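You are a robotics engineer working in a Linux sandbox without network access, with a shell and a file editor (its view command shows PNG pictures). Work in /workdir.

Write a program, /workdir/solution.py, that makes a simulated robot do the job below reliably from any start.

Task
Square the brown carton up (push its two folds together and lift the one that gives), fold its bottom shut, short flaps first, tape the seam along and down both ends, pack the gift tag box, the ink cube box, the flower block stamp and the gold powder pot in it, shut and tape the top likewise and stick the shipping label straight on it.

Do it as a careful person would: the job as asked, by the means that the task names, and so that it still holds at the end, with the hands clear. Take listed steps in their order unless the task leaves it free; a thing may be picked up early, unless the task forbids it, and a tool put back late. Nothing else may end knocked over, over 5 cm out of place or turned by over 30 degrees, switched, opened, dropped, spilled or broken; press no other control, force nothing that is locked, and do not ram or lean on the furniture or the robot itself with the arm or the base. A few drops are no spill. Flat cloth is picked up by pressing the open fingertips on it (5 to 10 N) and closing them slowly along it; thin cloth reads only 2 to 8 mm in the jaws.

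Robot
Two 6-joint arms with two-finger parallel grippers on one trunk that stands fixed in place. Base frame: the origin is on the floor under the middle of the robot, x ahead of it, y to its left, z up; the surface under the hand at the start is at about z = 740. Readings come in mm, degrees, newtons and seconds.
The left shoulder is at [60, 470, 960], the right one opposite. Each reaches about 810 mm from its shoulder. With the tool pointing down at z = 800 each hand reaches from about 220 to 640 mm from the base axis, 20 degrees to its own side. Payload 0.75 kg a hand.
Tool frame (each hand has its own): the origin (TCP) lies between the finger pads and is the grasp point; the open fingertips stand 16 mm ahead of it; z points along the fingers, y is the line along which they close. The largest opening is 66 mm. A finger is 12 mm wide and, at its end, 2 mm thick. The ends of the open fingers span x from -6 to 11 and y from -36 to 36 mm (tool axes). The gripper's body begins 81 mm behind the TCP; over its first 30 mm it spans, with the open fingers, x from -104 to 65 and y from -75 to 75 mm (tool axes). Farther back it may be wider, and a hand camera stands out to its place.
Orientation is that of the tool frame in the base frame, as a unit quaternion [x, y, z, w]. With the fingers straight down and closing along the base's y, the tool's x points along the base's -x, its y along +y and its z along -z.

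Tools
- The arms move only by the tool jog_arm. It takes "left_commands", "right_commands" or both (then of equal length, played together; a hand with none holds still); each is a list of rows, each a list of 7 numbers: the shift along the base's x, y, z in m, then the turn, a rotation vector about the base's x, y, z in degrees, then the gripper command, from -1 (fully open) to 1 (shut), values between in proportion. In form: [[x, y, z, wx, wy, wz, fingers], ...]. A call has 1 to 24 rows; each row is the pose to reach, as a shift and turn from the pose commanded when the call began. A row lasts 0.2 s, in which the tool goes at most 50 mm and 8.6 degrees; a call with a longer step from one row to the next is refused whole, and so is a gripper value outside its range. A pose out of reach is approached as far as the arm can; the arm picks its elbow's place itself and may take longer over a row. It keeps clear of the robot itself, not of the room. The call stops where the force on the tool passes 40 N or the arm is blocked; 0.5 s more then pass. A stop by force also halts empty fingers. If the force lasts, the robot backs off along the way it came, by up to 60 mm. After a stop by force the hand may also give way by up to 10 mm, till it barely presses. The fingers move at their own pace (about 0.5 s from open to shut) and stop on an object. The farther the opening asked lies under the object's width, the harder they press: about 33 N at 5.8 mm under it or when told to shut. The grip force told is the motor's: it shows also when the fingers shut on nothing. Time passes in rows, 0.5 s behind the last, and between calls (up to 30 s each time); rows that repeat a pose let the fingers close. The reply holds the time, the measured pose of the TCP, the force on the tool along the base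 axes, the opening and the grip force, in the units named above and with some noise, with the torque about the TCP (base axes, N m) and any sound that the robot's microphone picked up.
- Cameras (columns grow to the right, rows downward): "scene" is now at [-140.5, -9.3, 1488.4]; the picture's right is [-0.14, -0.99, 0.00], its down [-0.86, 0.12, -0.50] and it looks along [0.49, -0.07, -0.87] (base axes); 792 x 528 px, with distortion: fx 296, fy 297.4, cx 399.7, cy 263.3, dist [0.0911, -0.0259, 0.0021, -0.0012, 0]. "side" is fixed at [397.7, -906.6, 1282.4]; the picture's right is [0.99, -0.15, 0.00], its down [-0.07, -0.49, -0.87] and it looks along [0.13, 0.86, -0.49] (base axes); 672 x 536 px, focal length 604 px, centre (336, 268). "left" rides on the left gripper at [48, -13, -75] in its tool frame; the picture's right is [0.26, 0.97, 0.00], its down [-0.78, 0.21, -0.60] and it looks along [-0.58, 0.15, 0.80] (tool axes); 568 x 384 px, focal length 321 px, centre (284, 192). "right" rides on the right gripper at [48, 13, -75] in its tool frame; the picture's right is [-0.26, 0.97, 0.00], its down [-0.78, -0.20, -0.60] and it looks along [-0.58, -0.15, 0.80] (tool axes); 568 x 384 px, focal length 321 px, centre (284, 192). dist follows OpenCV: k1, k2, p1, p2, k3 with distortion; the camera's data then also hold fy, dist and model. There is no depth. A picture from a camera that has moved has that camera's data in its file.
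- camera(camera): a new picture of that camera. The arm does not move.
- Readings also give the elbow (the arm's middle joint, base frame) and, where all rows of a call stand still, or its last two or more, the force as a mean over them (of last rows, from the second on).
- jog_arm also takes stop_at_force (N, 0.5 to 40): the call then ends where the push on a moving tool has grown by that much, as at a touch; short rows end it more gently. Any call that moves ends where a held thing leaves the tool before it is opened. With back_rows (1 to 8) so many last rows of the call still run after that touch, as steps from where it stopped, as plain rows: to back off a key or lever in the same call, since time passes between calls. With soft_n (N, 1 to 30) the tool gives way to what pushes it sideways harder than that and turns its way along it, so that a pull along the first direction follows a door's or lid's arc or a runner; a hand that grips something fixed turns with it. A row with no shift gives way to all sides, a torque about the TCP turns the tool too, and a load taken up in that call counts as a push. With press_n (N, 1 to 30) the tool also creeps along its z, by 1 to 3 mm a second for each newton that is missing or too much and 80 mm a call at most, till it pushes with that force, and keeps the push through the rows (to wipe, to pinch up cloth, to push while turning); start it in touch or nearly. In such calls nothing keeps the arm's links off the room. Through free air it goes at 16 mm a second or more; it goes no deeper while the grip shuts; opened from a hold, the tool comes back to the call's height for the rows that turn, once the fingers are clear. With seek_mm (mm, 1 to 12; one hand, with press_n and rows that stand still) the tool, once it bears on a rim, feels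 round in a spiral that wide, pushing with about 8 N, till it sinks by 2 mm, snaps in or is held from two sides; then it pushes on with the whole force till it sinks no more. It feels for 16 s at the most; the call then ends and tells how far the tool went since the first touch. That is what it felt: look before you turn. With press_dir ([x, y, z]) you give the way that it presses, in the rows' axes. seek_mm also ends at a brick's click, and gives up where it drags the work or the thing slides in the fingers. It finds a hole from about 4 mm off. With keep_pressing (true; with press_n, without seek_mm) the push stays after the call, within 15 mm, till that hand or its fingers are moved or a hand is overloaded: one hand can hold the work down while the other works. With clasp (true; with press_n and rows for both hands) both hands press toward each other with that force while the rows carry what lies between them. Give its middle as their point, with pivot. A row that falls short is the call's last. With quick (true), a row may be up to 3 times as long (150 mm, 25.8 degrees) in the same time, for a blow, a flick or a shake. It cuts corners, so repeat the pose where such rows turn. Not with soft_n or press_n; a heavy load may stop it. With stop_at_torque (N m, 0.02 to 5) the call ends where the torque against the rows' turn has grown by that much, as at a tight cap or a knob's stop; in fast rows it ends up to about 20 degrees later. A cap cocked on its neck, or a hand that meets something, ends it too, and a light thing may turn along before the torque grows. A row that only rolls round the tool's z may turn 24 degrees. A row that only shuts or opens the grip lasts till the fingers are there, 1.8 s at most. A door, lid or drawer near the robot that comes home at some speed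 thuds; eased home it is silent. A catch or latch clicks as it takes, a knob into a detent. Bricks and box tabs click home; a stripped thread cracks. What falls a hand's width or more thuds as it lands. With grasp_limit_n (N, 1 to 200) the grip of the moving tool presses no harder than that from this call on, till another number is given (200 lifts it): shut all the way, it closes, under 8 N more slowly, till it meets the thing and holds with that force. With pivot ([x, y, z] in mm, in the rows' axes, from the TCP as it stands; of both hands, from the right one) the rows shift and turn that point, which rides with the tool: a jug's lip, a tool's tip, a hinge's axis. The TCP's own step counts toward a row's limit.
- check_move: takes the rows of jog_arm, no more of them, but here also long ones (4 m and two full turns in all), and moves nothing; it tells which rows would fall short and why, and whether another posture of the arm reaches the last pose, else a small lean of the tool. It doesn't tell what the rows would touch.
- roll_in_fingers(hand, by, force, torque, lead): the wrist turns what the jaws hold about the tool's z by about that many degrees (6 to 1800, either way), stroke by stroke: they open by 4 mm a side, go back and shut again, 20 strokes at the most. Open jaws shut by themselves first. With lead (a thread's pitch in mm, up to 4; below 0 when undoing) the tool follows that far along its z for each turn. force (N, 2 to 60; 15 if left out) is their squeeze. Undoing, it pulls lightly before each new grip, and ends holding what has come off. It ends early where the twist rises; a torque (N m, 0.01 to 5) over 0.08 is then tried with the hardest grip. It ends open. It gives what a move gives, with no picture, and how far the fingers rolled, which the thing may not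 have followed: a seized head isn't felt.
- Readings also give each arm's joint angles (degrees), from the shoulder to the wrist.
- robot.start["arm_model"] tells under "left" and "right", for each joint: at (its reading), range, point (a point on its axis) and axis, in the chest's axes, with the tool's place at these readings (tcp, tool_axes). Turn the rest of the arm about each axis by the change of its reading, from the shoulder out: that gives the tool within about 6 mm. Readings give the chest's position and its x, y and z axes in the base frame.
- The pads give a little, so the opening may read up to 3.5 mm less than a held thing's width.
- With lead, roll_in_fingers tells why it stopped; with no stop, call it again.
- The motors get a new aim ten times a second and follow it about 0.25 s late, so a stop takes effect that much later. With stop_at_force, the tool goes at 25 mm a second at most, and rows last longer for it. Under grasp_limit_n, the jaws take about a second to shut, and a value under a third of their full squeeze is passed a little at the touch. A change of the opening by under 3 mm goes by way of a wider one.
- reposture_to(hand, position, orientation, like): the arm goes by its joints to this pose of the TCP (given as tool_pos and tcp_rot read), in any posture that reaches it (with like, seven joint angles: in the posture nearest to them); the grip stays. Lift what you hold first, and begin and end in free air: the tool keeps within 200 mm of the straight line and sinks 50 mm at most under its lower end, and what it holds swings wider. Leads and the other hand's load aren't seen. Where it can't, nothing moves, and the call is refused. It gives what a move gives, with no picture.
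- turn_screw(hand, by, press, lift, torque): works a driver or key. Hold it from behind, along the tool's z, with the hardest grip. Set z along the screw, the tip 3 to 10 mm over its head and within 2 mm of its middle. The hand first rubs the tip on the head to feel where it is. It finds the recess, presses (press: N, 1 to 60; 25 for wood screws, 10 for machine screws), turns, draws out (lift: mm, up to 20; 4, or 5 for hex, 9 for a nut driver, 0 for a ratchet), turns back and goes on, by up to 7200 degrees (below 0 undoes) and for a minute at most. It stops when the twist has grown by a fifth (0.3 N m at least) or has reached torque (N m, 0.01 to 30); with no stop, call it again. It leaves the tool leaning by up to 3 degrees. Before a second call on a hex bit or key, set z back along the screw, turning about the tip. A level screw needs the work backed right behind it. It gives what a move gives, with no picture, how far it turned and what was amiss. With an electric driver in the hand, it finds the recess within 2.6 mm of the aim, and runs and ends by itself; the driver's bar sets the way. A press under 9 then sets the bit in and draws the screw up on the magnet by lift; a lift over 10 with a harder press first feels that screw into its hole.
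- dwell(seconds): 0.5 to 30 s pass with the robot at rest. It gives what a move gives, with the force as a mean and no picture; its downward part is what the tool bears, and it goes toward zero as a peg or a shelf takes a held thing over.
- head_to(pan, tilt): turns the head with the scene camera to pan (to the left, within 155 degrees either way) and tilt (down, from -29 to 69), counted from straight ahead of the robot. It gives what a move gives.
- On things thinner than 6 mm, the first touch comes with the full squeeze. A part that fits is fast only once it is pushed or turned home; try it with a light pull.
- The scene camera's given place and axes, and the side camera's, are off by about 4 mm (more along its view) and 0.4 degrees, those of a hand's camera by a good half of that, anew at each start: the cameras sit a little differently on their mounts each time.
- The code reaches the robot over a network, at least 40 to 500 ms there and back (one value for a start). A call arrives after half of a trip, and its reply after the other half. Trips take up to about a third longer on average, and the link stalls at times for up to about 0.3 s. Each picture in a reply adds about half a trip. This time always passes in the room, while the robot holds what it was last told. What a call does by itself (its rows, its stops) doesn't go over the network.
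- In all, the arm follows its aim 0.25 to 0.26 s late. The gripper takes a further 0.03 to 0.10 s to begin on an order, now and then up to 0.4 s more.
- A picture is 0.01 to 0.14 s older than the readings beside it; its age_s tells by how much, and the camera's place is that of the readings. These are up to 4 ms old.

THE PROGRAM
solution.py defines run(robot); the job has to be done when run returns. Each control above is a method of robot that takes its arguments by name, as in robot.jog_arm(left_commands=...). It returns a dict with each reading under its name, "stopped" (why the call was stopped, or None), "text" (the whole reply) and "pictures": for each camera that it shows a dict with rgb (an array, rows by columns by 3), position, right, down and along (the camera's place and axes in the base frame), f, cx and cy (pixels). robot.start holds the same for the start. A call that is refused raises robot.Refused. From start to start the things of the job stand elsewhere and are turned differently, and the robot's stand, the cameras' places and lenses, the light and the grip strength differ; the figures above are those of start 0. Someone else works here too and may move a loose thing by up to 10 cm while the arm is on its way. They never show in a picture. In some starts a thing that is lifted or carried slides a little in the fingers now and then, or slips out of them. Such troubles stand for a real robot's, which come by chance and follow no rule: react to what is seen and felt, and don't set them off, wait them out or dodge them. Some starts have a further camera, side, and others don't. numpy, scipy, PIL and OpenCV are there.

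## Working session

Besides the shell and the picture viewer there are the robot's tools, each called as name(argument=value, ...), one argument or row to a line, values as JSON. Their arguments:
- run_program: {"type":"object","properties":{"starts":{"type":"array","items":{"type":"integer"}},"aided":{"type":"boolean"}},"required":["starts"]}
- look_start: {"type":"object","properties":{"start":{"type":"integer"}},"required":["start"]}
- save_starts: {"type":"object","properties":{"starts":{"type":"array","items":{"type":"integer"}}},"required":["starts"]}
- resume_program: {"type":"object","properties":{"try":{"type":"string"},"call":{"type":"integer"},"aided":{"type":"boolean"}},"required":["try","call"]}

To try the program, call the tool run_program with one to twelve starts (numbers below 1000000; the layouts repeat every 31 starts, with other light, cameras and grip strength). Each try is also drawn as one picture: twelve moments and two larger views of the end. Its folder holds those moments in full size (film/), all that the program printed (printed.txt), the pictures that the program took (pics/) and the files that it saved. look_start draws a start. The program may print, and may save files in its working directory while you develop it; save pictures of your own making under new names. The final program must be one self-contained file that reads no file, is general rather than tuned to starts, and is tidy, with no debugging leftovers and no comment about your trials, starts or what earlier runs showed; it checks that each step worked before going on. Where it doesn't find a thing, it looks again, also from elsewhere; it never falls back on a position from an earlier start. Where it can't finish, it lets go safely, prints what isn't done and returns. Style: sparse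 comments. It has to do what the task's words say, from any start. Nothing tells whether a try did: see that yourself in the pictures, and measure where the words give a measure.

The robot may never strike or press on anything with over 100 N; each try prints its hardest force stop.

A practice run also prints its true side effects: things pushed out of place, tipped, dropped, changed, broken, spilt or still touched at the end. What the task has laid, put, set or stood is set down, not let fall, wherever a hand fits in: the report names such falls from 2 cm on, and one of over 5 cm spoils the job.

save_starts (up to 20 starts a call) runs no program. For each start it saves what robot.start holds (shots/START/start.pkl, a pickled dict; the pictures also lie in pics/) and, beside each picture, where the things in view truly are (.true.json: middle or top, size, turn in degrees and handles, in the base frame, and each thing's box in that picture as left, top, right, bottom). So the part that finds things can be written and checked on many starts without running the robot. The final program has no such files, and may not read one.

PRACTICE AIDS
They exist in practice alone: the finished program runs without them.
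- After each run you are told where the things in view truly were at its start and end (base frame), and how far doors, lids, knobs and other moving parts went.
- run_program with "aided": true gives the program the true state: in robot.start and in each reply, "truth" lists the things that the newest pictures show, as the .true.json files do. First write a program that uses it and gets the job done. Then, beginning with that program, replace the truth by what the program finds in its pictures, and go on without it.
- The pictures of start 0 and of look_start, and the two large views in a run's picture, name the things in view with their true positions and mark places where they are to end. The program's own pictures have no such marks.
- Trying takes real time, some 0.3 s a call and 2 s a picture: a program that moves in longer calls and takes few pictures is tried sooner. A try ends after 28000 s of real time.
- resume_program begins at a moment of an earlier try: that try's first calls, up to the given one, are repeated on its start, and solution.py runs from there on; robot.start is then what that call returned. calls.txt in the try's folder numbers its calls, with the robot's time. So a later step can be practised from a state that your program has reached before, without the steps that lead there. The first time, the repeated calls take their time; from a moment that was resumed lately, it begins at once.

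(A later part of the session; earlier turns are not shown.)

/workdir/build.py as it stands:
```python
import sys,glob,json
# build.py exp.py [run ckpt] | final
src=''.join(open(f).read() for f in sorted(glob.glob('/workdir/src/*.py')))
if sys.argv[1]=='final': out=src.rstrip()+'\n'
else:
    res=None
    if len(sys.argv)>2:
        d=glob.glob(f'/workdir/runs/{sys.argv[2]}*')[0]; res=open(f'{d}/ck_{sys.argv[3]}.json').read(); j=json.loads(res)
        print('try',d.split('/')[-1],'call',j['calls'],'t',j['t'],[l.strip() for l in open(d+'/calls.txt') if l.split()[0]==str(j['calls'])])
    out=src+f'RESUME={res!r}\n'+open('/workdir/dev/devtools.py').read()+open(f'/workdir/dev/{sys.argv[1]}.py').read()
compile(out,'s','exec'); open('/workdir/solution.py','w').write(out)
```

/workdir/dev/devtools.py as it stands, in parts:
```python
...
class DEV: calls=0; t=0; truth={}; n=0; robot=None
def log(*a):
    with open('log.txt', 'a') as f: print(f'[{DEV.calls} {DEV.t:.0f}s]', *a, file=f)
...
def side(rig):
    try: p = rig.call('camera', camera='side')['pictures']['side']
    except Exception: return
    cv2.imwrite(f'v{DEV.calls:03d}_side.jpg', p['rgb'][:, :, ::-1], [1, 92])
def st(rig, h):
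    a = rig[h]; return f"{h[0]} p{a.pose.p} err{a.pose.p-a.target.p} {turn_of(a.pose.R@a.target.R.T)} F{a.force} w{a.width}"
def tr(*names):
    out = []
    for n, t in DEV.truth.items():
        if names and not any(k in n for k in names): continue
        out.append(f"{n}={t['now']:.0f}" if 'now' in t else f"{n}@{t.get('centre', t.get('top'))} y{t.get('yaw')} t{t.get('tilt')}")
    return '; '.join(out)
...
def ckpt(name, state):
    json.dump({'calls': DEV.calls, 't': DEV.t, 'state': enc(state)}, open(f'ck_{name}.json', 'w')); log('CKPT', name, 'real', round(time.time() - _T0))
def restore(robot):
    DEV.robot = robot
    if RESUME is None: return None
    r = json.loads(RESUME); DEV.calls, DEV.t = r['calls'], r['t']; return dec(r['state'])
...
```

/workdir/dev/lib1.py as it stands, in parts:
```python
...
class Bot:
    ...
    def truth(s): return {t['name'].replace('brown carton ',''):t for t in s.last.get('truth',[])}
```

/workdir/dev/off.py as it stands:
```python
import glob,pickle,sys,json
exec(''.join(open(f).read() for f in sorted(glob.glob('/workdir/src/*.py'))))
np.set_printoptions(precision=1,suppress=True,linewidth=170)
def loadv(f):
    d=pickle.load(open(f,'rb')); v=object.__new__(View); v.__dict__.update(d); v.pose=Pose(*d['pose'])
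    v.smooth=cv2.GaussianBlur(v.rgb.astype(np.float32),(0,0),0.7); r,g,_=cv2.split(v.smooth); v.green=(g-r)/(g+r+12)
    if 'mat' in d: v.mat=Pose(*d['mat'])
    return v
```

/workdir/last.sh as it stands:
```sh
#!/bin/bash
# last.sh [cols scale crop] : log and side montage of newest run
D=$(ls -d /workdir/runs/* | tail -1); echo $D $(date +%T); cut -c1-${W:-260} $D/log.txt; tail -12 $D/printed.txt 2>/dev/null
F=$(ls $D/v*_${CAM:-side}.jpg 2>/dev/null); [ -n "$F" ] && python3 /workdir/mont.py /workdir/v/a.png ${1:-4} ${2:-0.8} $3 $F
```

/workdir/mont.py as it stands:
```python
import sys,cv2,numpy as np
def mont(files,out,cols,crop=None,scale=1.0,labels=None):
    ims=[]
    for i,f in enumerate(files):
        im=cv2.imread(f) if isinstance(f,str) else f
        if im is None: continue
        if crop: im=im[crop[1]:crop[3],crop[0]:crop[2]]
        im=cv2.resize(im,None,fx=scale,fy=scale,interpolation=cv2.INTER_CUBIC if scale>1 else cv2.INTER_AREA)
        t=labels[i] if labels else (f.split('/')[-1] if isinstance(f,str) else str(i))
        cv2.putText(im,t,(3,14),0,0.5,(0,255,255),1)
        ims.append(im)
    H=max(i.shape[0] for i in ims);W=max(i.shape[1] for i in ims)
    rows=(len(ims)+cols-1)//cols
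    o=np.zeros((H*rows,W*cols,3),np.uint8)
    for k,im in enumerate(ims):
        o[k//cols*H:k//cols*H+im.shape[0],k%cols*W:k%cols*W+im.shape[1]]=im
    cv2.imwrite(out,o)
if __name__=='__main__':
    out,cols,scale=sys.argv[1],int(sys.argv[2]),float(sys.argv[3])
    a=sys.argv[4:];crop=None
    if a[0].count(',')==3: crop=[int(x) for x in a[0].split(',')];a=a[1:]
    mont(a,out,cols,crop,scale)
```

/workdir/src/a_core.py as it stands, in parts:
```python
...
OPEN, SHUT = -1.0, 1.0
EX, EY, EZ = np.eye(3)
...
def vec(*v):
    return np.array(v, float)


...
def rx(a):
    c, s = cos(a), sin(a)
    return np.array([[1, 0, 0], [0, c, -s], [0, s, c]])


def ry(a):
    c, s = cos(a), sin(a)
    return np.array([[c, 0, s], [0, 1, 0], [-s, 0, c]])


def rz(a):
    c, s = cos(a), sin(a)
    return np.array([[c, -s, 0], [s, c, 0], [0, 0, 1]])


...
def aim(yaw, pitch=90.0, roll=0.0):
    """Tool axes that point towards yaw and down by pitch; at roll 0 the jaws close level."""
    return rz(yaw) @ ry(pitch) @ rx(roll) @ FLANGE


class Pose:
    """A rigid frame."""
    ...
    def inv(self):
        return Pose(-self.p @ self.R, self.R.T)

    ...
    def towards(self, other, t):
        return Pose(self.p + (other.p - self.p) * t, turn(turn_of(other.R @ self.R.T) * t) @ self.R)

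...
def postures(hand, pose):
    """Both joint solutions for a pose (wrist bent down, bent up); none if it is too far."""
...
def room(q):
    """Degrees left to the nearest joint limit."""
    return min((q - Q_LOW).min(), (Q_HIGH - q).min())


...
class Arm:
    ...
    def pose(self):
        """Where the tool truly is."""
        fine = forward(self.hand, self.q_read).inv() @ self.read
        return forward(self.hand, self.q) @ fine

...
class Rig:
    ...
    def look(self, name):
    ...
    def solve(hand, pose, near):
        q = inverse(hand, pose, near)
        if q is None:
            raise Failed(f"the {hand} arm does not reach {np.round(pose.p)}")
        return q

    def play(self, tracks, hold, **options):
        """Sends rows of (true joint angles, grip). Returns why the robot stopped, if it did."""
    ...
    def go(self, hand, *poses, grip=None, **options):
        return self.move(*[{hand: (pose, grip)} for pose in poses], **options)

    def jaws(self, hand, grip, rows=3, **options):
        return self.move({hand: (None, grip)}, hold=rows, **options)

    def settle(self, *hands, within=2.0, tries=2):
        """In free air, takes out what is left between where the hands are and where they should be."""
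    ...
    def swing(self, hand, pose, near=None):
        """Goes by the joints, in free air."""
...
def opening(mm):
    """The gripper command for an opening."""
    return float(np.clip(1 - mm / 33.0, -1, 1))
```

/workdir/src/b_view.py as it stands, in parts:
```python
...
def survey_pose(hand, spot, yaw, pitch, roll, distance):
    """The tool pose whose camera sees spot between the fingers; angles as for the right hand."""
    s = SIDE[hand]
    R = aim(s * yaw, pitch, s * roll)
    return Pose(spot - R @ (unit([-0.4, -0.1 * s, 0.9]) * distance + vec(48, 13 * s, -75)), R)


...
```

View /workdir/v/a.png

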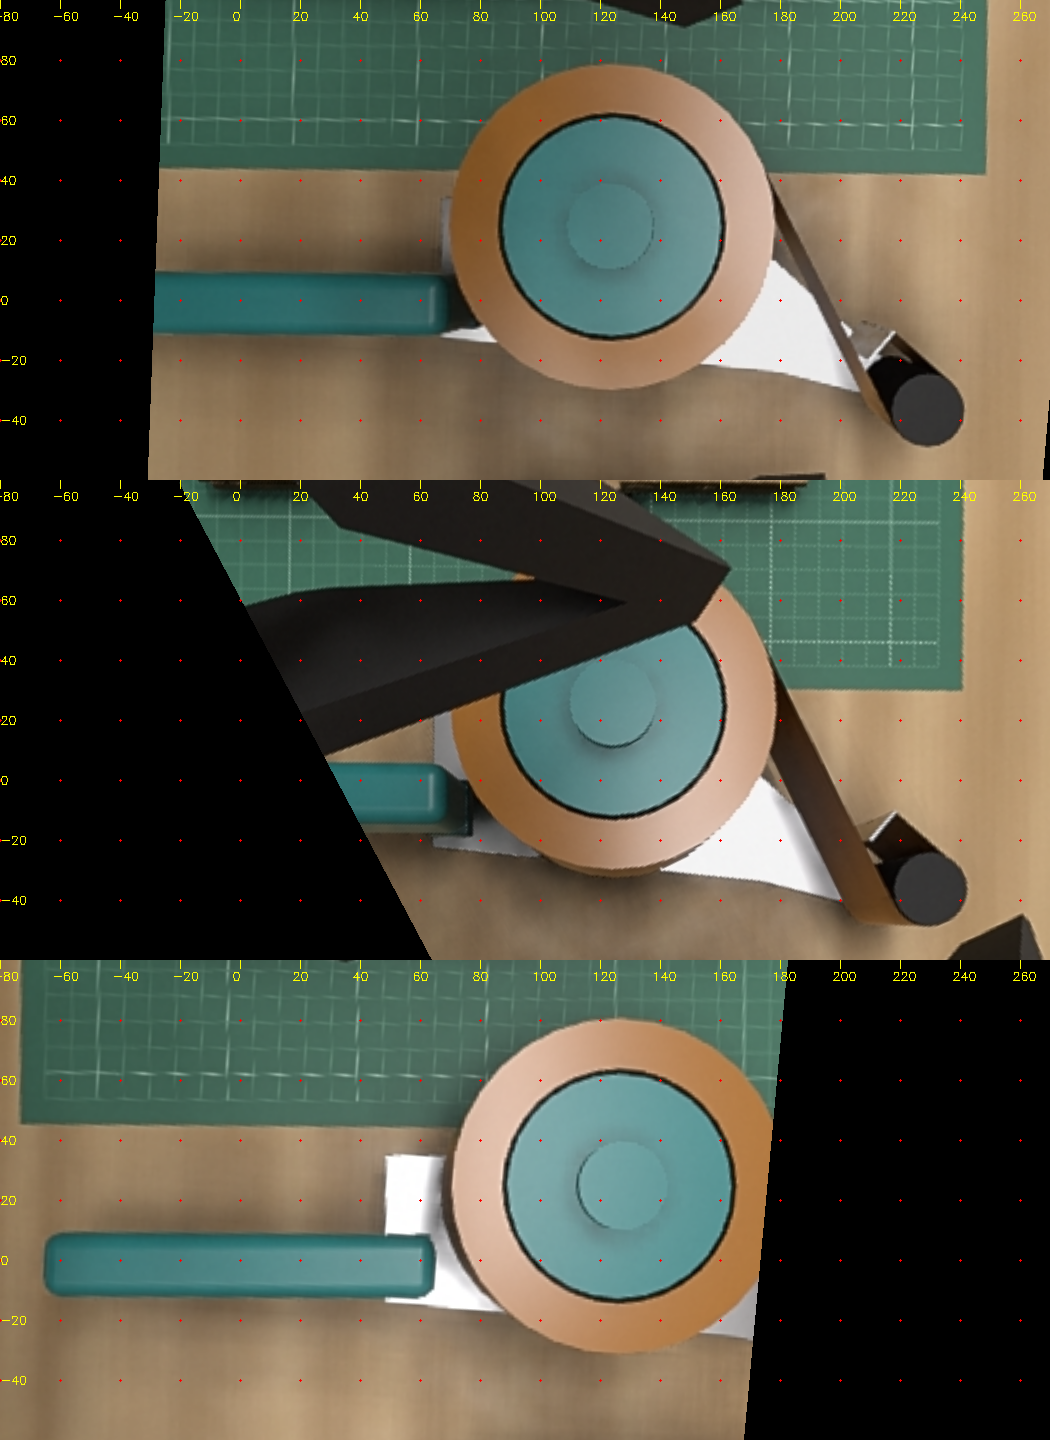

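View /workdir/v/b.png

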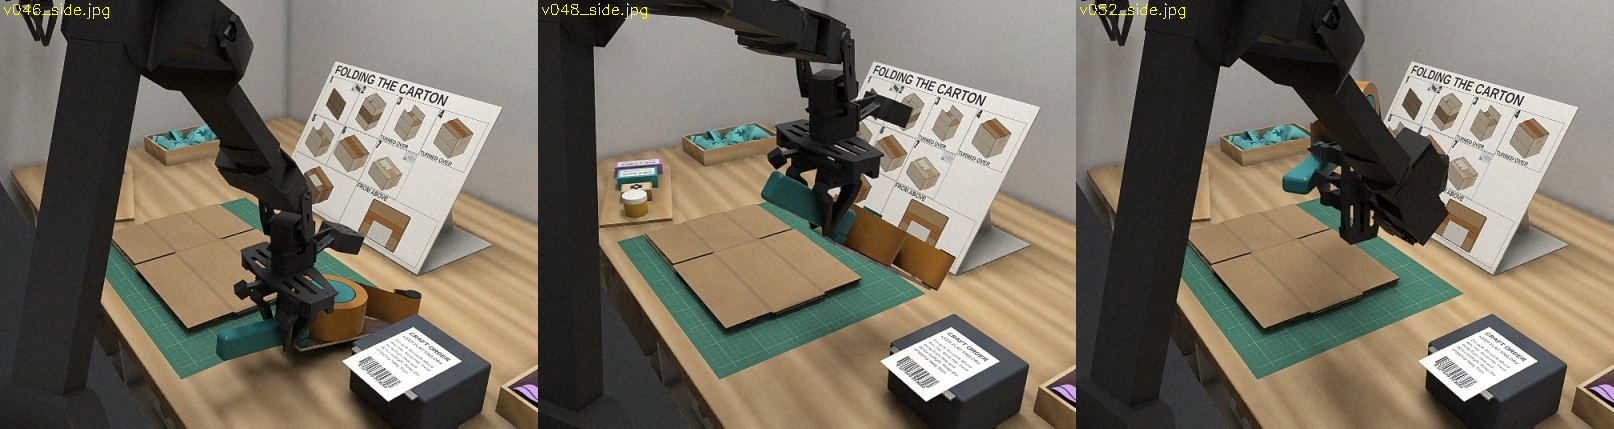

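```bash
cd /workdir && cat >> dev/devtools.py <<'E'
ROLLER_=vec(230,-37,0)
def gunpose(roller,az,e):
    R=rz(az)@ry(e)@rx(90); return Pose(vec(*roller)-R@ROLLER_,R)
def gun(): return str([(n,t.get('centre'),t.get('yaw'),t.get('tilt'),t.get('handles'),t.get('size')) for n,t in DEV.truth.items() if 'tape' in n])
E
cat > dev/e8.py <<'E'
def run(robot):
    S=restore(robot); rig=S['rig']; a=rig['right']
    G=Pose((381,-174,997),rz(37)@ry(2)@rx(90)); hold=G.inv()@a.pose; S['hold']=hold
    a.load=(0.4,hold.inv()(115,10,0))
    az=-20; s=rz(az)[:,0]; P=vec(500,20,753+12)
    T=lambda p,e: gunpose(p,az,e)@hold
    def shot():
        side(rig); rig.look('left'); log(gun(),tr('brown')[:60],st(rig,'right'),a.q)
    rig.swing('left',survey_pose('left',vec(450,40,790),70,25,0,330)+vec(0,0,30))
    rig.go('right',T(P+EZ*60,55),speed=20); rig.settle('right'); shot()
    rig.go('right',T(P-EZ*8,55),speed=8); shot()
    ckpt('on',S)
    rig.go('right',T(P-EZ*8-s*50,55),speed=8); shot()
    rig.go('right',T(P-EZ*8-s*100,55),speed=8); shot()
    ckpt('rolled',S)
    rig.go('right',T(P+EZ*25-s*130,55),speed=8); shot()
    rig.go('right',T(P+EZ*35-s*150,100),speed=8); shot()
    rig.go('right',T(P+EZ*35-s*160,125),speed=8); shot()
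    ckpt('tilted',S)
E
python3 build.py e8 011 upright
```

```text
try 011_start22 call 54 t 75.6 ['54 76.2 s camera']
```

resume_program(
  try="011_start22",
  call=54,
  aided=true,
)

```text
start 22: the program crashed; ended at 93 s after 18 calls; force stops 0; side effects: wc gun is still touched; picture: runs/012_start22/film.png
truly, at the start (base frame, mm): brown carton middle [440.0, 125.0, 742.0], turned -90.0 degrees; gift tag box middle [387.0, 454.0, 763.0], turned 160.0 degrees; brown carton inside top [400.0, 125.0, 818.0], turned -90.0 degrees; ink cube box middle [411.0, 519.0, 761.0], turned 160.0 degrees; flower block stamp middle [362.0, 384.0, 761.0], turned 160.0 degrees; gold powder pot middle [337.0, 317.0, 768.0], turned 160.0 degrees; shipping label middle [464.0, -395.0, 815.0], turned -90.0 degrees; brown carton back bottom flap middle [356.0, -25.0, 751.0], turned to 0.0 degrees (shut 90.0, open 0.0); brown carton right bottom flap middle [360.0, -55.0, 744.0], turned to -0.0 degrees (shut 90.0, open 0.0); brown carton front bottom flap middle [356.0, 125.0, 742.0], turned to 0.0 degrees (shut 90.0, open 0.0); brown carton back wall middle [440.0, -25.0, 751.0], turned to 178.0 degrees (shut 90.0, open 0.0); brown carton left bottom flap middle [360.0, 155.0, 748.0], turned to 0.0 degrees (shut 90.0, open 0.0); brown carton right wall middle [440.0, -55.0, 744.0], turned to 2.0 degrees (shut 90.0, open 0.0); order board middle [374.0, 418.0, 744.0], turned 160.0 degrees; brown carton left wall middle [440.0, 155.0, 748.0], turned to 2.0 degrees (shut 90.0, open 0.0); brown carton back top flap middle [524.0, -25.0, 751.0], turned to 0.0 degrees (shut 90.0, open 0.0)
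truly, at the end (base frame, mm): brown carton middle [440.0, 125.0, 742.0], turned -90.0 degrees; gift tag box middle [387.0, 454.0, 763.0], turned 160.0 degrees; brown carton inside top [400.0, 125.0, 818.0], turned -90.0 degrees; ink cube box middle [411.0, 519.0, 761.0], turned 160.0 degrees; flower block stamp middle [362.0, 384.0, 761.0], turned 160.0 degrees; gold powder pot middle [337.0, 317.0, 768.0], turned 160.0 degrees; shipping label middle [464.0, -395.0, 815.0], turned -90.0 degrees; teal tape gun middle [459.0, 23.0, 932.0], turned -1.0 degrees; brown carton left bottom flap middle [360.0, 155.0, 748.0], turned to 0.0 degrees (shut 90.0, open 0.0); brown carton front bottom flap middle [356.0, 125.0, 742.0], turned to 0.0 degrees (shut 90.0, open 0.0); brown carton left wall middle [440.0, 155.0, 748.0], turned to 2.0 degrees (shut 90.0, open 0.0); order board middle [374.0, 418.0, 744.0], turned 160.0 degrees; brown carton left top flap middle [520.0, 155.0, 748.0], turned to 0.0 degrees (shut 90.0, open 0.0); brown carton back wall middle [440.0, -25.0, 751.0], turned to 178.0 degrees (shut 90.0, open 0.0); brown carton back bottom flap middle [356.0, -25.0, 751.0], turned to 0.0 degrees (shut 90.0, open 0.0); brown carton right wall middle [440.0, -55.0, 744.0], turned to 2.0 degrees (shut 90.0, open 0.0)
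truly, parts that move: brown carton back bottom flap turns from 90 (shut) to 0 (open) degrees: 0 at the start, 0 to 0 on the way, 0 at the end; brown carton right bottom flap turns from 90 (shut) to 0 (open) degrees: -0 at the start, -0 to -0 on the way, -0 at the end; brown carton front bottom flap turns from 90 (shut) to 0 (open) degrees: 0 at the start, 0 to 0 on the way, 0 at the end; brown carton back wall turns from 90 (shut) to 0 (open) degrees: 178 at the start, 178 to 178 on the way, 178 at the end; brown carton left bottom flap turns from 90 (shut) to 0 (open) degrees: 0 at the start, 0 to 0 on the way, 0 at the end; brown carton right wall turns from 90 (shut) to 0 (open) degrees: 2 at the start, 2 to 2 on the way, 2 at the end; brown carton left wall turns from 90 (shut) to 0 (open) degrees: 2 at the start, 2 to 2 on the way, 2 at the end; brown carton back top flap turns from 90 (shut) to 0 (open) degrees: 0 at the start, 0 to 0 on the way, 0 at the end
Traceback (most recent call last):
  File "solution.py", line 751, in run
    rig.go('right',T(P+EZ*35-s*150,100),speed=8); shot()
    ~~~~~~^^^^^^^^^^^^^^^^^^^^^^^^^^^^^^^^^^^^^^
  File "solution.py", line 359, in go
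    return self.move(*[{hand: (pose, grip)} for pose in poses], **options)
           ~~~~~~~~~^^^^^^^^^^^^^^^^^^^^^^^^^^^^^^^^^^^^^^^^^^^^^^^^^^^^^^
  File "solution.py", line 314, in move
    qs[h].append(self.solve(h, start.towards(end, t), qs[h][-1]))
                 ~~~~~~~~~~^^^^^^^^^^^^^^^^^^^^^^^^^^^^^^^^^^^^^
  File "solution.py", line 322, in solve
    raise Failed(f"the {hand} arm does not reach {np.round(pose.p)}")
<run_path>.Failed: the right arm does not reach [364.  78. 984.]
```

```bash
cd /workdir && W=330 CAM=left ./last.sh 3 0.9; python3 mont.py v/b.png 4 0.8 80,60,560,460 $(ls -d runs/* | tail -1)/v*side.jpg
```

```text
/workdir/runs/012_start22 17:14:22
[56 82s]   text: right hand out of reach, approached as far as the arm can: row 11 (row 11: joint 4 at its end (1 is at the shoulder); short by 10.0 mm and 4.0 degrees)
[57 83s]   text: right hand out of reach, approached as far as the arm can: row 1 (row 1: joint 4 at its end (1 is at the shoulder); short by 14.0 mm and 1.0 degrees)
[60 84s] [('teal tape gun', [473.0, 14.0, 971.0], -5.0, 94, [[395.0, 22.0, 1025.0]], [307.0, 125.0, 58.0])] brown carton@[440.0, 125.0, 742.0] y-90.0 t0 r p[ 418.3   24.4 1003. ] err[ -3.8 -32.8  -7.9] [  2.6 -10.1  10.7] F[-5.3 -9.8 -3.2] w21.6 [ 54.   20.7  98.5 180.    8.8 -48.3]
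[63 88s] [('teal tape gun', [476.0, 17.0, 910.0], -3.0, 96, [[397.0, 23.0, 962.0]], [307.0, 125.0, 58.0])] brown carton@[440.0, 125.0, 742.0] y-90.0 t0 r p[419.8  26.3 940.8] err[ -2.3 -30.9  -2.2] [  3.3 -11.8  11.5] F[1.4 2.5 0.4] w21.6 [ 53.8  27.9 101.8 178.2  20.9 -47.8]
[63 88s] CKPT on real 60
[64 89s]   text: right hand out of reach, approached as far as the arm can: row 2 (row 2: joint 4 at its end (1 is at the shoulder); short by 10.0 mm and 1.0 degrees)
[66 89s] [('teal tape gun', [474.0, 14.0, 914.0], -3.0, 96, [[394.0, 21.0, 967.0]], [307.0, 125.0, 58.0])] brown carton@[440.0, 125.0, 742.0] y-90.0 t0 r p[417.7  23.8 945.5] err[ 42.6 -50.4   2.5] [  3.8 -11.5  10.8] F[ 8.  10.  -8.5] w21.6 [ 53.9  27.  102.6 179.2  21.1 -48. ]
[67 90s]   text: right hand out of reach, approached as far as the arm can: row 2 (row 2: joint 4 at its end (1 is at the shoulder); short by 8.0 mm and 1.0 degrees)
[69 90s] [('teal tape gun', [466.0, 18.0, 914.0], -2.0, 96, [[387.0, 24.0, 966.0]], [307.0, 125.0, 58.0])] brown carton@[440.0, 125.0, 742.0] y-90.0 t0 r p[410.4  27.  945.1] err[ 82.2 -64.4   2.2] [  3.6 -11.7  11.7] F[ 8.9  9.6 -8.4] w21.6 [ 54.7  26.7 103.  179.3  21.1 -48.4]
[69 90s] CKPT rolled real 66
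[70 92s]   text: right hand out of reach, approached as far as the arm can: row 3 (row 3: joint 4 at its end (1 is at the shoulder); short by 8.0 mm and 1.0 degrees)
[72 92s] [('teal tape gun', [459.0, 23.0, 932.0], -1.0, 97, [[380.0, 26.0, 985.0]], [307.0, 125.0, 58.0])] brown carton@[440.0, 125.0, 742.0] y-90.0 t0 r p[403.3  30.4 963.4] err[103.4 -71.2 -12.5] [  4.7 -11.6  12.1] F[ 3.2  5.4 -9.4] w21.6 [ 55.4  24.6 103.  179.3  19.8 -47.5]
  File "solution.py", line 751, in run
    rig.go('right',T(P+EZ*35-s*150,100),speed=8); shot()
    ~~~~~~^^^^^^^^^^^^^^^^^^^^^^^^^^^^^^^^^^^^^^
  File "solution.py", line 359, in go
    return self.move(*[{hand: (pose, grip)} for pose in poses], **options)
           ~~~~~~~~~^^^^^^^^^^^^^^^^^^^^^^^^^^^^^^^^^^^^^^^^^^^^^^^^^^^^^^
  File "solution.py", line 314, in move
    qs[h].append(self.solve(h, start.towards(end, t), qs[h][-1]))
                 ~~~~~~~~~~^^^^^^^^^^^^^^^^^^^^^^^^^^^^^^^^^^^^^
  File "solution.py", line 322, in solve
    raise Failed(f"the {hand} arm does not reach {np.round(pose.p)}")
<run_path>.Failed: the right arm does not reach [364.  78. 984.]
```

View /workdir/v/a.png

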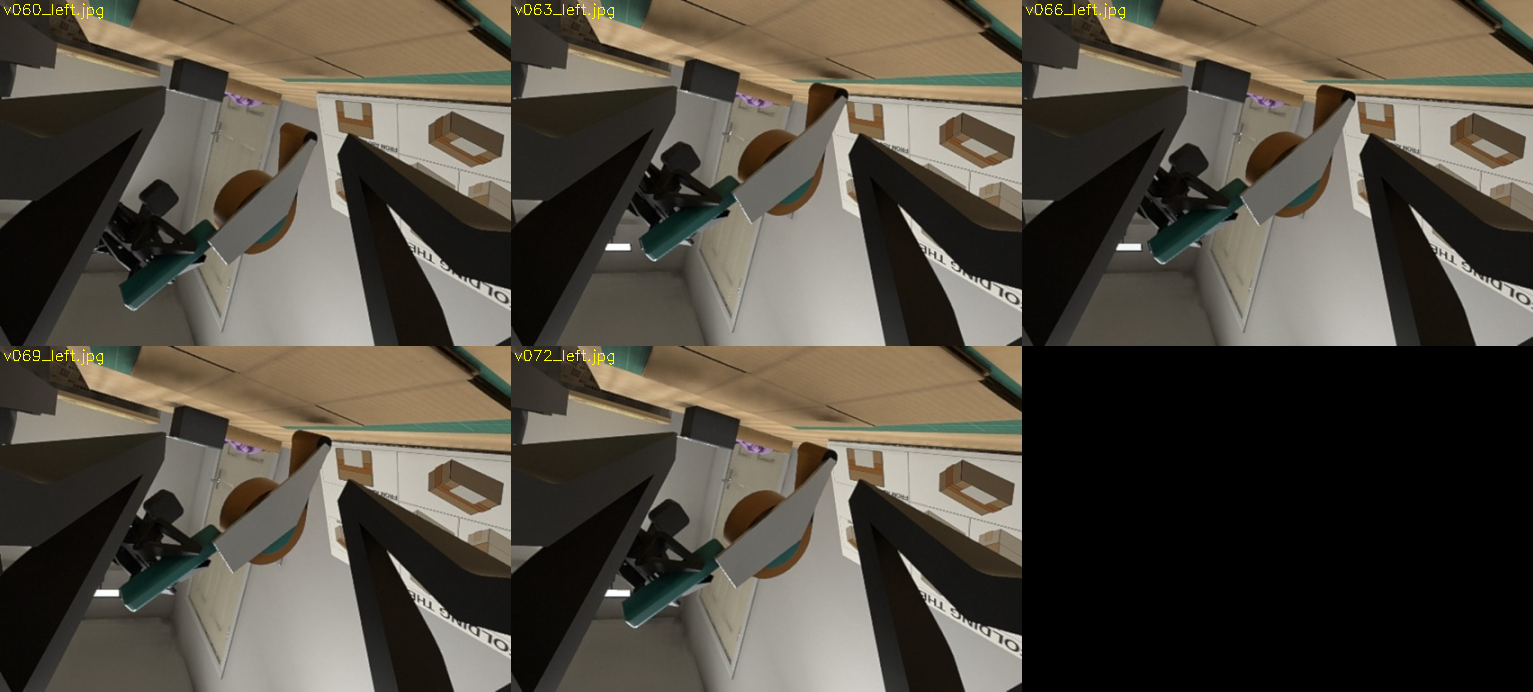

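```bash
cd /workdir && cat > dev/k1.py <<'E'
exec(open('dev/off.py').read())
ROLLER_=vec(230,-37,0)
def gunpose(roller,az,e):
    R=rz(az)@ry(e)@rx(90); return Pose(vec(*roller)-R@ROLLER_,R)
def path(c,az,top):
    s=rz(az)[:,0]; c=vec(*c,0); out=[]
    for t,z,e in ((135,-55,97),(121,-55,97),(121,0,95),(109,12,85),(50,12,60),(0,12,55),(-109,12,35),(-121,0,30),(-121,-55,30),(-121,-55,65)):
        out.append(gunpose(c+s*t+EZ*(top+z),az,e))
    return out
def score(poses,hand='right'):
    best=None
    for b in (0,1):
        qs=[];ok=True
        for a,c in zip(poses,poses[1:]):
            for t in (0,.5,1):
                f=postures(hand,a.towards(c,t))
                if not f: return None
                qs.append(f[b] if not qs else min(f,key=lambda q:np.abs(q-qs[-1]).sum()))
        qs=np.array(qs); jump=np.abs(np.diff(qs,axis=0)).max()
        m=min(min(room(q) for q in qs), np.abs(qs[:,4]).min()-10, qs[:,2].min()-25, 60-jump)
        if best is None or m>best[0]: best=(m,b,qs)
    return best
if __name__=='__main__':
  for pivot in (0,18,37):
    hold=Pose((35,0,-7),ry(-pivot)@aim(0,90))
    print('pivot',pivot,hold.R[:,2])
    for az in (-30,-15,0,15,30):
        row=[]
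        for c in ((430,-50),(430,30),(430,110),(480,-50),(480,30),(480,110),(540,-50),(540,30),(540,110)):
            r=[score([g@hold for g in path(c,az,top)]) for top in (838,910)]
            row.append('/'.join('  -' if x is None else f'{x[0]:3.0f}' for x in r))
        print(f'{az:4d}',' | '.join(row))
E
python3 dev/k1.py
```

```text
pivot 0 [ 0.  0. -1.]
 -30 -275/-95 | -273/-267 | -270/-106 | -275/-94 | -273/-94 | -267/-102 | -290/-97 | -282/  - |   -/  -
 -15 -293/-271 | -291/-269 |   -/  - |  -0/  1 |   -/  - |   -/  - |   -/  - |   -/  - |   -/  -
   0   -/  - |   -/  - |   -/  - |   -/  - |   -/  - |   -/  - |   -/  - |   -/  - |   -/  -
  15   -/  - |   -/  - |   -/  - |   -/  - |   -/  - |   -/  - |   -/  - |   -/  - |   -/  -
  30   -/  - |   -/  - |   -/  - |   -/  - |   -/  - |   -/  - |   -/  - |   -/  - |   -/  -
pivot 18 [ 0.3  0.  -1. ]
 -30 -100/-46 | -29/-16 |  -6/-79 | -100/-47 | -23/-75 | -36/  - | -79/-11 |   -/  - |   -/  -
 -15 -77/-34 | -76/ -6 |   -/  - | -91/  - |   -/  - |   -/  - |   -/  - |   -/  - |   -/  -
   0   -/  - |   -/  - |   -/  - |   -/  - |   -/  - |   -/  - |   -/  - |   -/  - |   -/  -
  15   -/  - |   -/  - |   -/  - |   -/  - |   -/  - |   -/  - |   -/  - |   -/  - |   -/  -
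  30   -/  - |   -/  - |   -/  - |   -/  - |   -/  - |   -/  - |   -/  - |   -/  - |   -/  -
pivot 37 [ 0.6  0.  -0.8]
 -30 -64/-263 | -86/-279 |   -/  - | -102/-268 | -91/  - |   -/  - |   -/  - |   -/  - |   -/  -
 -15 -74/  - |   -/  - |   -/  - |   -/  - |   -/  - |   -/  - |   -/  - |   -/  - |   -/  -
   0   -/  - |   -/  - |   -/  - |   -/  - |   -/  - |   -/  - |   -/  - |   -/  - |   -/  -
  15   -/  - |   -/  - |   -/  - |   -/  - |   -/  - |   -/  - |   -/  - |   -/  - |   -/  -
  30   -/  - |   -/  - |   -/  - |   -/  - |   -/  - |   -/  - |   -/  - |   -/  - |   -/  -
```

```bash
cd /workdir && cat > dev/k2.py <<'E'
exec(open('dev/k1.py').read().split("if __name__")[0])
for flip in (0,180):
  for pivot in (0,):
    hold=Pose((35,0,-7),ry(-pivot)@aim(flip,90))
    print('flip',flip,'pivot',pivot,hold.R[:,2])
    for az in (-75,-60,-45,-30,-15):
        row=[]
        for c in ((430,-50),(430,30),(430,110),(480,-50),(480,30),(480,110),(540,-50),(540,30),(540,110)):
            r=[score([g@hold for g in path(c,az,top)]) for top in (838,910)]
            row.append('/'.join('   -' if x is None else f'{x[0]:4.0f}' for x in r))
        print(f'{az:4d}',' | '.join(row))
hold=Pose((35,0,-7),aim(0,90))
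for g in path((450,0),-35,838):
    print((g@hold).p,*postures('right',g@hold))
E
python3 dev/k2.py
```

```text
flip 0 pivot 0 [ 0.  0. -1.]
 -75    -/   - |    -/   - |    -/   - |    -/   - |    -/   - |    -/   - |    -/   - |    -/   - |    -/   -
 -60 -291/-288 |    -/   - |    -/   - | -291/-289 |    -/   - |    -/   - | -283/ -95 |    -/   - |    -/   -
 -45 -274/ -96 | -273/ -94 |    -/   - | -274/ -96 | -272/ -94 |    -/   - | -273/-264 | -100/ -86 |    -/   -
 -30 -275/ -95 | -273/-267 | -270/-106 | -275/ -94 | -273/ -94 | -267/-102 | -290/ -97 | -282/   - |    -/   -
 -15 -293/-271 | -291/-269 |    -/   - |   -0/   1 |    -/   - |    -/   - |    -/   - |    -/   - |    -/   -
flip 180 pivot 0 [-0.  0. -1.]
 -75    -/   - |    -/   - |    -/   - |    -/   - |    -/   - |    -/   - |    -/   - |    -/   - |    -/   -
 -60    7/  15 |    -/   - |    -/   - |    5/  13 |    -/   - |    -/   - |    0/   8 |    -/   - |    -/   -
 -45   23/  17 |    9/  12 |    -/   - |   22/  15 |    7/   9 |    -/   - |   20/  11 |    4/   4 |    -/   -
 -30   31/  20 |   24/  14 |   10/   5 |   24/  19 |   18/  12 |    7/   2 |   11/  16 |   -0/   - |    -/   -
 -15   19/  25 |   11/  17 |    -/   - |    6/   9 |    -/   - |    -/   - |    -/   - |    -/   - |    -/   -
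[ 614.2 -106.4  972. ] [ 24.4  40.6  85.5 135.   45.9  41.8] [  24.4   40.6   85.5  -45.   -45.9 -138.2]
[602.7 -98.4 972. ] [ 25.9  39.5  87.7 137.4  45.9  39.6] [  25.9   39.5   87.7  -42.6  -45.9 -140.4]
[ 597.2  -94.6 1029. ] [ 26.6  32.9  87.2 132.8  40.4  44.4] [  26.6   32.9   87.2  -47.2  -40.4 -135.6]
[ 559.6  -68.2 1047.5] [ 31.7  27.8  92.2 139.3  37.3  29.4] [  31.7   27.8   92.2  -40.7  -37.3 -150.6]
[ 441.4   14.6 1037.4] [ 50.3  23.3 102.3 171.9  35.9 -23.4] [ 50.3  23.3 102.3  -8.1 -35.9 156.6]
[ 387.2   52.5 1031. ] [  59.4   23.9  102.7 -172.7   36.9  -40.8] [ 59.4  23.9 102.7   7.3 -36.9 139.2]
[251.3 147.7 992.2] [  80.4   34.8   92.  -141.6   43.7  -84.8] [ 80.4  34.8  92.   38.4 -43.7  95.2]
[231.7 161.4 967.5] [  83.    39.3   89.2 -139.4   46.3  -90.6] [ 83.   39.3  89.2  40.6 -46.3  89.4]
[231.7 161.4 912.5] [  83.    46.4   88.5 -142.9   51.2  -85.3] [ 83.   46.4  88.5  37.1 -51.2  94.7]
[314.9 103.2 975.4] [  71.1   32.9  100.  -157.    45.3  -41.6] [ 71.1  32.9 100.   23.  -45.3 138.4]
```

```bash
cd /workdir && cat > dev/e9.py <<'E'
def run(robot):
    S=restore(robot); rig=S['rig']; a=rig['right']
    H=vec(356,-257,769)
    rig.swing('right',Pose(H+vec(42,0,120),aim(180,90)))
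    rig.swing('left',Pose((400,-20,900),aim(-75,30,180)))
    for dz,pitch,X in ((-7,0,44),(0,0,44),(7,0,44),(14,0,44),(-5,30,50)):
        side(rig); t=DEV.truth['teal tape gun']; G=Pose(t['handles'][0],rz(t['yaw']))
        P=G@Pose((X,0,dz),ry(-pitch)@aim(180,90))
        rig.go('right',P+EZ*25,grip=opening(44)); rig.settle('right'); rig.go('right',P,speed=10); rig.jaws('right',SHUT,4)
        a.load=(0.35,vec(70,-15,0))
        rig.go('right',P+EZ*30,speed=10,hold=5); side(rig); log(dz,pitch,gun(),st(rig,'right'))
        if dz==-7: rig.look('left')
        rig.go('right',P,speed=10); a.load=None; rig.jaws('right',opening(44))
E
python3 build.py e9 006 cal
```

```text
try 006_start22 call 32 t 48.5 ['32 48.7 s camera']
```

resume_program(
  try="006_start22",
  call=32,
  aided=true,
)

```text
start 22: the program ran to its end; ended at 106 s after 43 calls; force stops 0; side effects: none; picture: runs/013_start22/film.png
truly, at the start (base frame, mm): brown carton middle [440.0, 125.0, 742.0], turned -90.0 degrees; gift tag box middle [387.0, 454.0, 763.0], turned 160.0 degrees; brown carton inside top [400.0, 125.0, 818.0], turned -90.0 degrees; ink cube box middle [411.0, 519.0, 761.0], turned 160.0 degrees; flower block stamp middle [362.0, 384.0, 761.0], turned 160.0 degrees; gold powder pot middle [337.0, 317.0, 768.0], turned 160.0 degrees; shipping label middle [464.0, -395.0, 815.0], turned -90.0 degrees; brown carton back bottom flap middle [356.0, -25.0, 751.0], turned to 0.0 degrees (shut 90.0, open 0.0); brown carton right bottom flap middle [360.0, -55.0, 744.0], turned to -0.0 degrees (shut 90.0, open 0.0); brown carton front bottom flap middle [356.0, 125.0, 742.0], turned to 0.0 degrees (shut 90.0, open 0.0); brown carton back wall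 middle [440.0, -25.0, 751.0], turned to 178.0 degrees (shut 90.0, open 0.0); brown carton left bottom flap middle [360.0, 155.0, 748.0], turned to 0.0 degrees (shut 90.0, open 0.0); brown carton right wall middle [440.0, -55.0, 744.0], turned to 2.0 degrees (shut 90.0, open 0.0); order board middle [374.0, 418.0, 744.0], turned 160.0 degrees; brown carton left wall middle [440.0, 155.0, 748.0], turned to 2.0 degrees (shut 90.0, open 0.0); brown carton back top flap middle [524.0, -25.0, 751.0], turned to 0.0 degrees (shut 90.0, open 0.0)
truly, at the end (base frame, mm): gift tag box middle [387.0, 454.0, 763.0], turned 160.0 degrees; ink cube box middle [411.0, 519.0, 761.0], turned 160.0 degrees; flower block stamp middle [362.0, 384.0, 761.0], turned 160.0 degrees; gold powder pot middle [337.0, 317.0, 768.0], turned 160.0 degrees; shipping label middle [464.0, -395.0, 815.0], turned -90.0 degrees; teal tape gun middle [454.0, -227.0, 769.0], turned 3.0 degrees; brown carton back wall middle [440.0, -25.0, 751.0], turned to 178.0 degrees (shut 90.0, open 0.0); brown carton back bottom flap middle [356.0, -25.0, 751.0], turned to 0.0 degrees (shut 90.0, open 0.0); brown carton right wall middle [440.0, -55.0, 744.0], turned to 2.0 degrees (shut 90.0, open 0.0); brown carton right bottom flap middle [360.0, -55.0, 744.0], turned to -0.0 degrees (shut 90.0, open 0.0); label feeder middle [490.0, -395.0, 777.0], turned -90.0 degrees; brown carton back top flap middle [524.0, -25.0, 751.0], turned to 0.0 degrees (shut 90.0, open 0.0); brown carton front bottom flap middle [356.0, 125.0, 742.0], turned to 0.0 degrees (shut 90.0, open 0.0); brown carton left wall middle [440.0, 155.0, 748.0], turned to 2.0 degrees (shut 90.0, open 0.0); brown carton left bottom flap middle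 [360.0, 155.0, 748.0], turned to 0.0 degrees (shut 90.0, open 0.0); brown carton left top flap middle [520.0, 155.0, 748.0], turned to 0.0 degrees (shut 90.0, open 0.0)
truly, parts that move: brown carton back bottom flap turns from 90 (shut) to 0 (open) degrees: 0 at the start, 0 to 0 on the way, 0 at the end; brown carton right bottom flap turns from 90 (shut) to 0 (open) degrees: -0 at the start, -0 to -0 on the way, -0 at the end; brown carton front bottom flap turns from 90 (shut) to 0 (open) degrees: 0 at the start, 0 to 0 on the way, 0 at the end; brown carton back wall turns from 90 (shut) to 0 (open) degrees: 178 at the start, 178 to 178 on the way, 178 at the end; brown carton left bottom flap turns from 90 (shut) to 0 (open) degrees: 0 at the start, 0 to 0 on the way, 0 at the end; brown carton right wall turns from 90 (shut) to 0 (open) degrees: 2 at the start, 2 to 2 on the way, 2 at the end; brown carton left wall turns from 90 (shut) to 0 (open) degrees: 2 at the start, 2 to 2 on the way, 2 at the end; brown carton back top flap turns from 90 (shut) to 0 (open) degrees: 0 at the start, 0 to 0 on the way, 0 at the end
```

```bash
cd /workdir && W=330 CAM=left ./last.sh 1 1.6
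```

```text
/workdir/runs/013_start22 17:18:09
[40 62s] -7 0 [('teal tape gun', [452.0, -238.0, 790.0], 1.0, 9, [[360.0, -257.0, 804.0]], [307.0, 125.0, 58.0])] r p[ 400.  -258.5  788.9] err[ 0.  -1.5 -3.1] [-0.4  0.3  0.4] F[ -0.4  -0.2 -11.1] w21.8
[49 72s] 0 0 [('teal tape gun', [452.0, -237.0, 790.0], 2.0, 9, [[360.0, -257.0, 805.0]], [307.0, 125.0, 58.0])] r p[ 400.  -257.9  795.7] err[-1.  -1.6 -3.3] [-0.2  0.3  0.2] F[ -0.8  -0.7 -10.6] w21.8
[57 82s] 7 0 [('teal tape gun', [451.0, -233.0, 793.0], 3.0, 3, [[359.0, -255.0, 798.0]], [307.0, 125.0, 58.0])] r p[ 400.6 -254.6  802.2] err[-1.4 -0.1 -3.8] [-0.4  0.6  0.2] F[ -0.2  -0.2 -11.1] w21.6
[65 92s] 14 0 [('teal tape gun', [452.0, -229.0, 794.0], 3.0, 3, [[360.0, -252.0, 799.0]], [307.0, 125.0, 58.0])] r p[ 401.9 -251.4  809.1] err[-1.1  0.3 -3.9] [-0.4  0.6  0.1] F[  0.   -0.6 -10.1] w21.6
[73 103s] -5 30 [('teal tape gun', [451.0, -227.0, 793.0], 4.0, 2, [[359.0, -251.0, 796.0]], [307.0, 125.0, 58.0])] r p[ 408.  -249.2  789.4] err[-3.  -0.8 -4.6] [-0.4  0.6  0.3] F[  4.6   3.9 -10.7] w21.8
```

View /workdir/v/a.png

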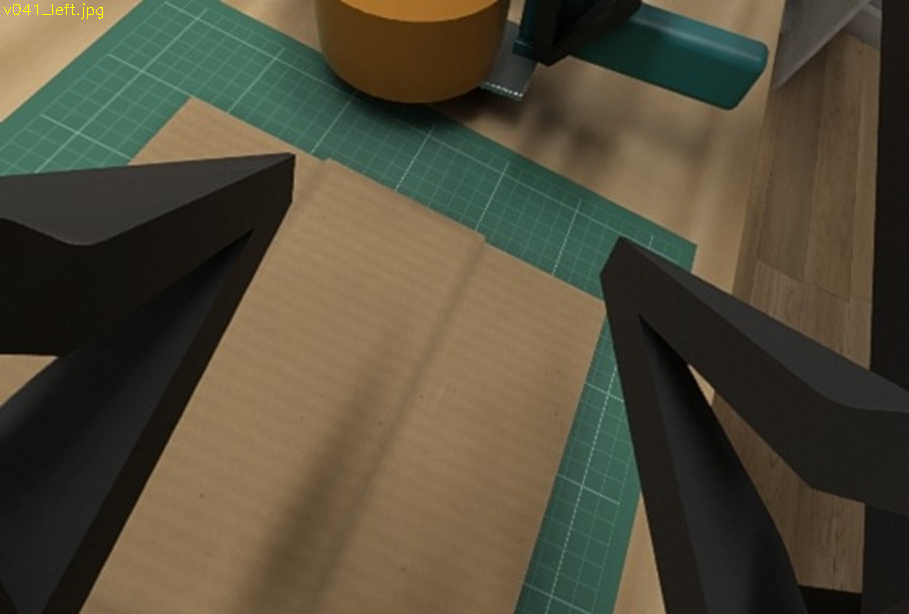

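```bash
cd /workdir && cat > dev/k2.py <<'E'
exec(open('dev/k1.py').read().split("if __name__")[0])
def path(c,az,top,e0=75):
    s=rz(az)[:,0]; c=vec(*c,0); out=[]
    for t,z,e in ((135,-45,e0),(121,-45,e0),(121,0,e0),(109,12,e0),(50,12,60),(0,12,55),(-109,12,35),(-121,0,30),(-121,-55,30),(-121,-55,65)):
        out.append(gunpose(c+s*t+EZ*(top+z),az,e))
    return out
for flip,pivot in ((0,0),(0,15),(180,0),(180,15)):
    hold=Pose((50,0,7),ry(-pivot)@aim(flip,90))
    print('flip',flip,'pivot',pivot)
    for az in (-45,-30,-15,0,10,20,30):
        row=[]
        for c in ((430,-100),(430,-30),(430,40),(480,-100),(480,-30),(480,40),(540,-100),(540,-30),(540,40)):
            r=[score([g@hold for g in path(c,az,top)]) for top in (838,910)]
            row.append('/'.join('   -' if x is None else '   x' if x[0]<0 else f'{x[0]:3.0f}{"uf"[x[1]]}' for x in r))
        print(f'{az:4d}',' | '.join(row))
E
python3 dev/k2.py
```

```text
flip 0 pivot 0
 -45    x/   x |   0f/   x |   7f/  5f |    x/   x |    x/   x |   1f/   x |    x/   x |    x/   x |    x/   x
 -30    x/   x |    x/   x |    x/   x |    x/   x |    x/   x |    x/   x |    x/   x |    x/   x |    x/   x
 -15    x/   x |    x/   x |    x/   x |   7u/  8u |   1u/  2u |    x/   x |  14u/ 20u |   8u/ 11u |    -/   -
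   0  23u/ 25u |  18u/ 23u |  10u/ 14u |  13u/ 18u |   5u/  4u |    -/   - |    -/   - |    -/   - |    -/   -
  10  15u/ 20u |   7u/  9u |    -/   - |    -/   - |    -/   - |    -/   - |    -/   - |    -/   - |    -/   -
  20   1u/   x |    -/   - |    -/   - |    -/   - |    -/   - |    -/   - |    -/   - |    -/   - |    -/   -
  30    -/   - |    -/   - |    -/   - |    -/   - |    -/   - |    -/   - |    -/   - |    -/   - |    -/   -
flip 0 pivot 15
 -45    x/   x |   2f/   x |   4f/   x |    x/   x |    x/   x |    x/   x |    x/   x |    x/   x |    x/   x
 -30    x/   x |    x/   x |    x/   x |    x/   x |    x/   x |    x/   x |    x/   x |    x/   x |    x/   x
 -15    x/   x |    x/   x |    x/   x |    x/   x |    x/   x |    x/   x |    x/   x |    x/   x |    -/   -
   0   4u/  5u |    x/   x |    x/   x |  17u/ 21u |   9u/  4u |    -/   - |    -/   - |    -/   - |    -/   -
  10  17u/ 19u |  14u/ 10u |    -/   - |   3u/   - |    -/   - |    -/   - |    -/   - |    -/   - |    -/   -
  20  11u/   x |    -/   - |    -/   - |    -/   - |    -/   - |    -/   - |    -/   - |    -/   - |    -/   -
  30    -/   - |    -/   - |    -/   - |    -/   - |    -/   - |    -/   - |    -/   - |    -/   - |    -/   -
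flip 180 pivot 0
 -45  30f/ 23f |  22f/ 19f |  10f/ 15f |  29f/ 21f |  21f/ 17f |   9f/ 11f |  27f/ 19f |  19f/ 13f |   5f/  7f
 -30  35f/ 26f |  32f/ 22f |  24f/ 16f |  36f/ 27f |  31f/ 21f |  23f/ 14f |  27f/ 26f |  23f/ 20f |  17f/ 12f
 -15  26f/ 30f |  30f/ 30f |  24f/ 24f |  26f/ 32f |  22f/ 28f |  15f/ 21f |  14f/ 20f |   8f/ 11f |    -/   -
   0  17f/ 25f |  18f/ 24f |  10f/ 14f |  13f/ 18f |   5f/  4f |    -/   - |    -/   - |    -/   - |    -/   -
  10  15f/ 20f |   7f/  9f |    -/   - |    -/   - |    -/   - |    -/   - |    -/   - |    -/   - |    -/   -
  20   1f/   x |    -/   - |    -/   - |    -/   - |    -/   - |    -/   - |    -/   - |    -/   - |    -/   -
  30    -/   - |    -/   - |    -/   - |    -/   - |    -/   - |    -/   - |    -/   - |    -/   - |    -/   -
flip 180 pivot 15
 -45  12f/   x |   7f/   x |   4f/   x |  10f/   x |   5f/   x |    x/   x |   8f/   x |   2f/   x |    x/   x
 -30  17f/  3f |  12f/   x |   5f/   x |  16f/  2f |  10f/   x |   3f/   x |  15f/   x |   8f/   x |   0f/   x
 -15  24f/  7f |  19f/   x |  12f/   x |  26f/ 11f |  20f/  6f |  12f/   x |  20f/ 15f |  14f/  7f |    -/   -
   0  22f/ 20f |  25f/ 17f |  16f/ 13f |  20f/ 23f |  12f/  4f |    -/   - |    -/   - |    -/   - |    -/   -
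  10  17f/ 19f |  14f/ 10f |    -/   - |   3f/   - |    -/   - |    -/   - |    -/   - |    -/   - |    -/   -
  20  11f/   x |    -/   - |    -/   - |    -/   - |    -/   - |    -/   - |    -/   - |    -/   - |    -/   -
  30    -/   - |    -/   - |    -/   - |    -/   - |    -/   - |    -/   - |    -/   - |    -/   - |    -/   -
```

```bash
cd /workdir && cat >> dev/devtools.py <<'E'
def truegun():
    t=DEV.truth['teal tape gun']; return vec(*t['handles'][0]),vec(*t['centre']),t['yaw'],t['tilt']
E
cat > dev/e8.py <<'E'
def run(robot):
    S=restore(robot); rig=S['rig']; a=rig['right']
    G=Pose((356,-257,769),np.eye(3)); hold=Pose((50,0,6),aim(180,90)); P=G@hold
    rig.swing('right',P+EZ*100)
    rig.go('right',P+EZ*30,grip=opening(44)); rig.settle('right'); rig.go('right',P,speed=10); rig.jaws('right',SHUT,4)
    hold=G.inv()@a.pose; S['hold']=hold; log(hold.p)
    a.load=(0.4,hold.inv()(110,10,0))
    rig.go('right',P+EZ*20,speed=10,hold=0); rig.go('right',P+EZ*170,speed=25)
    az=-25; s=rz(az)[:,0]; P=vec(500,0,753+12)
    T=lambda p,e: gunpose(p,az,e)@hold
    def shot():
        side(rig); rig.look('left'); g=a.pose@hold.inv(); log(gun(),'exp',g.p,g(93.5,17.5,0),g(ROLLER_),tr('brown')[:50],st(rig,'right')[24:],a.q)
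    shot()
    q=rig.solve('right',T(P+EZ*100,55),vec(50,20,100,0,-36,-30))
    rig.play({'right':[(a.goal+(q-a.goal)*t,SHUT) for t in np.linspace(0,1,22)[1:]]},1)
    rig.swing('left',Pose((440,230,830),aim(-100,12,180)))
    rig.go('right',T(P+EZ*30,55),speed=20); rig.settle('right'); shot()
    ckpt('above',S)
    rig.go('right',T(P-EZ*8,55),speed=8); shot()
    ckpt('on',S)
    rig.go('right',T(P-EZ*8-s*50,55),speed=8); shot()
    rig.go('right',T(P-EZ*8-s*100,55),speed=8); shot()
    ckpt('rolled',S)
    rig.go('right',T(P+EZ*25-s*130,55),speed=8); shot()
    rig.go('right',T(P+EZ*35-s*150,90),speed=8); shot()
    rig.go('right',T(P+EZ*35-s*160,125),speed=8); shot()
    ckpt('tilted',S)
E
python3 build.py e8 006 cal
```

```text
try 006_start22 call 32 t 48.5 ['32 48.7 s camera']
```

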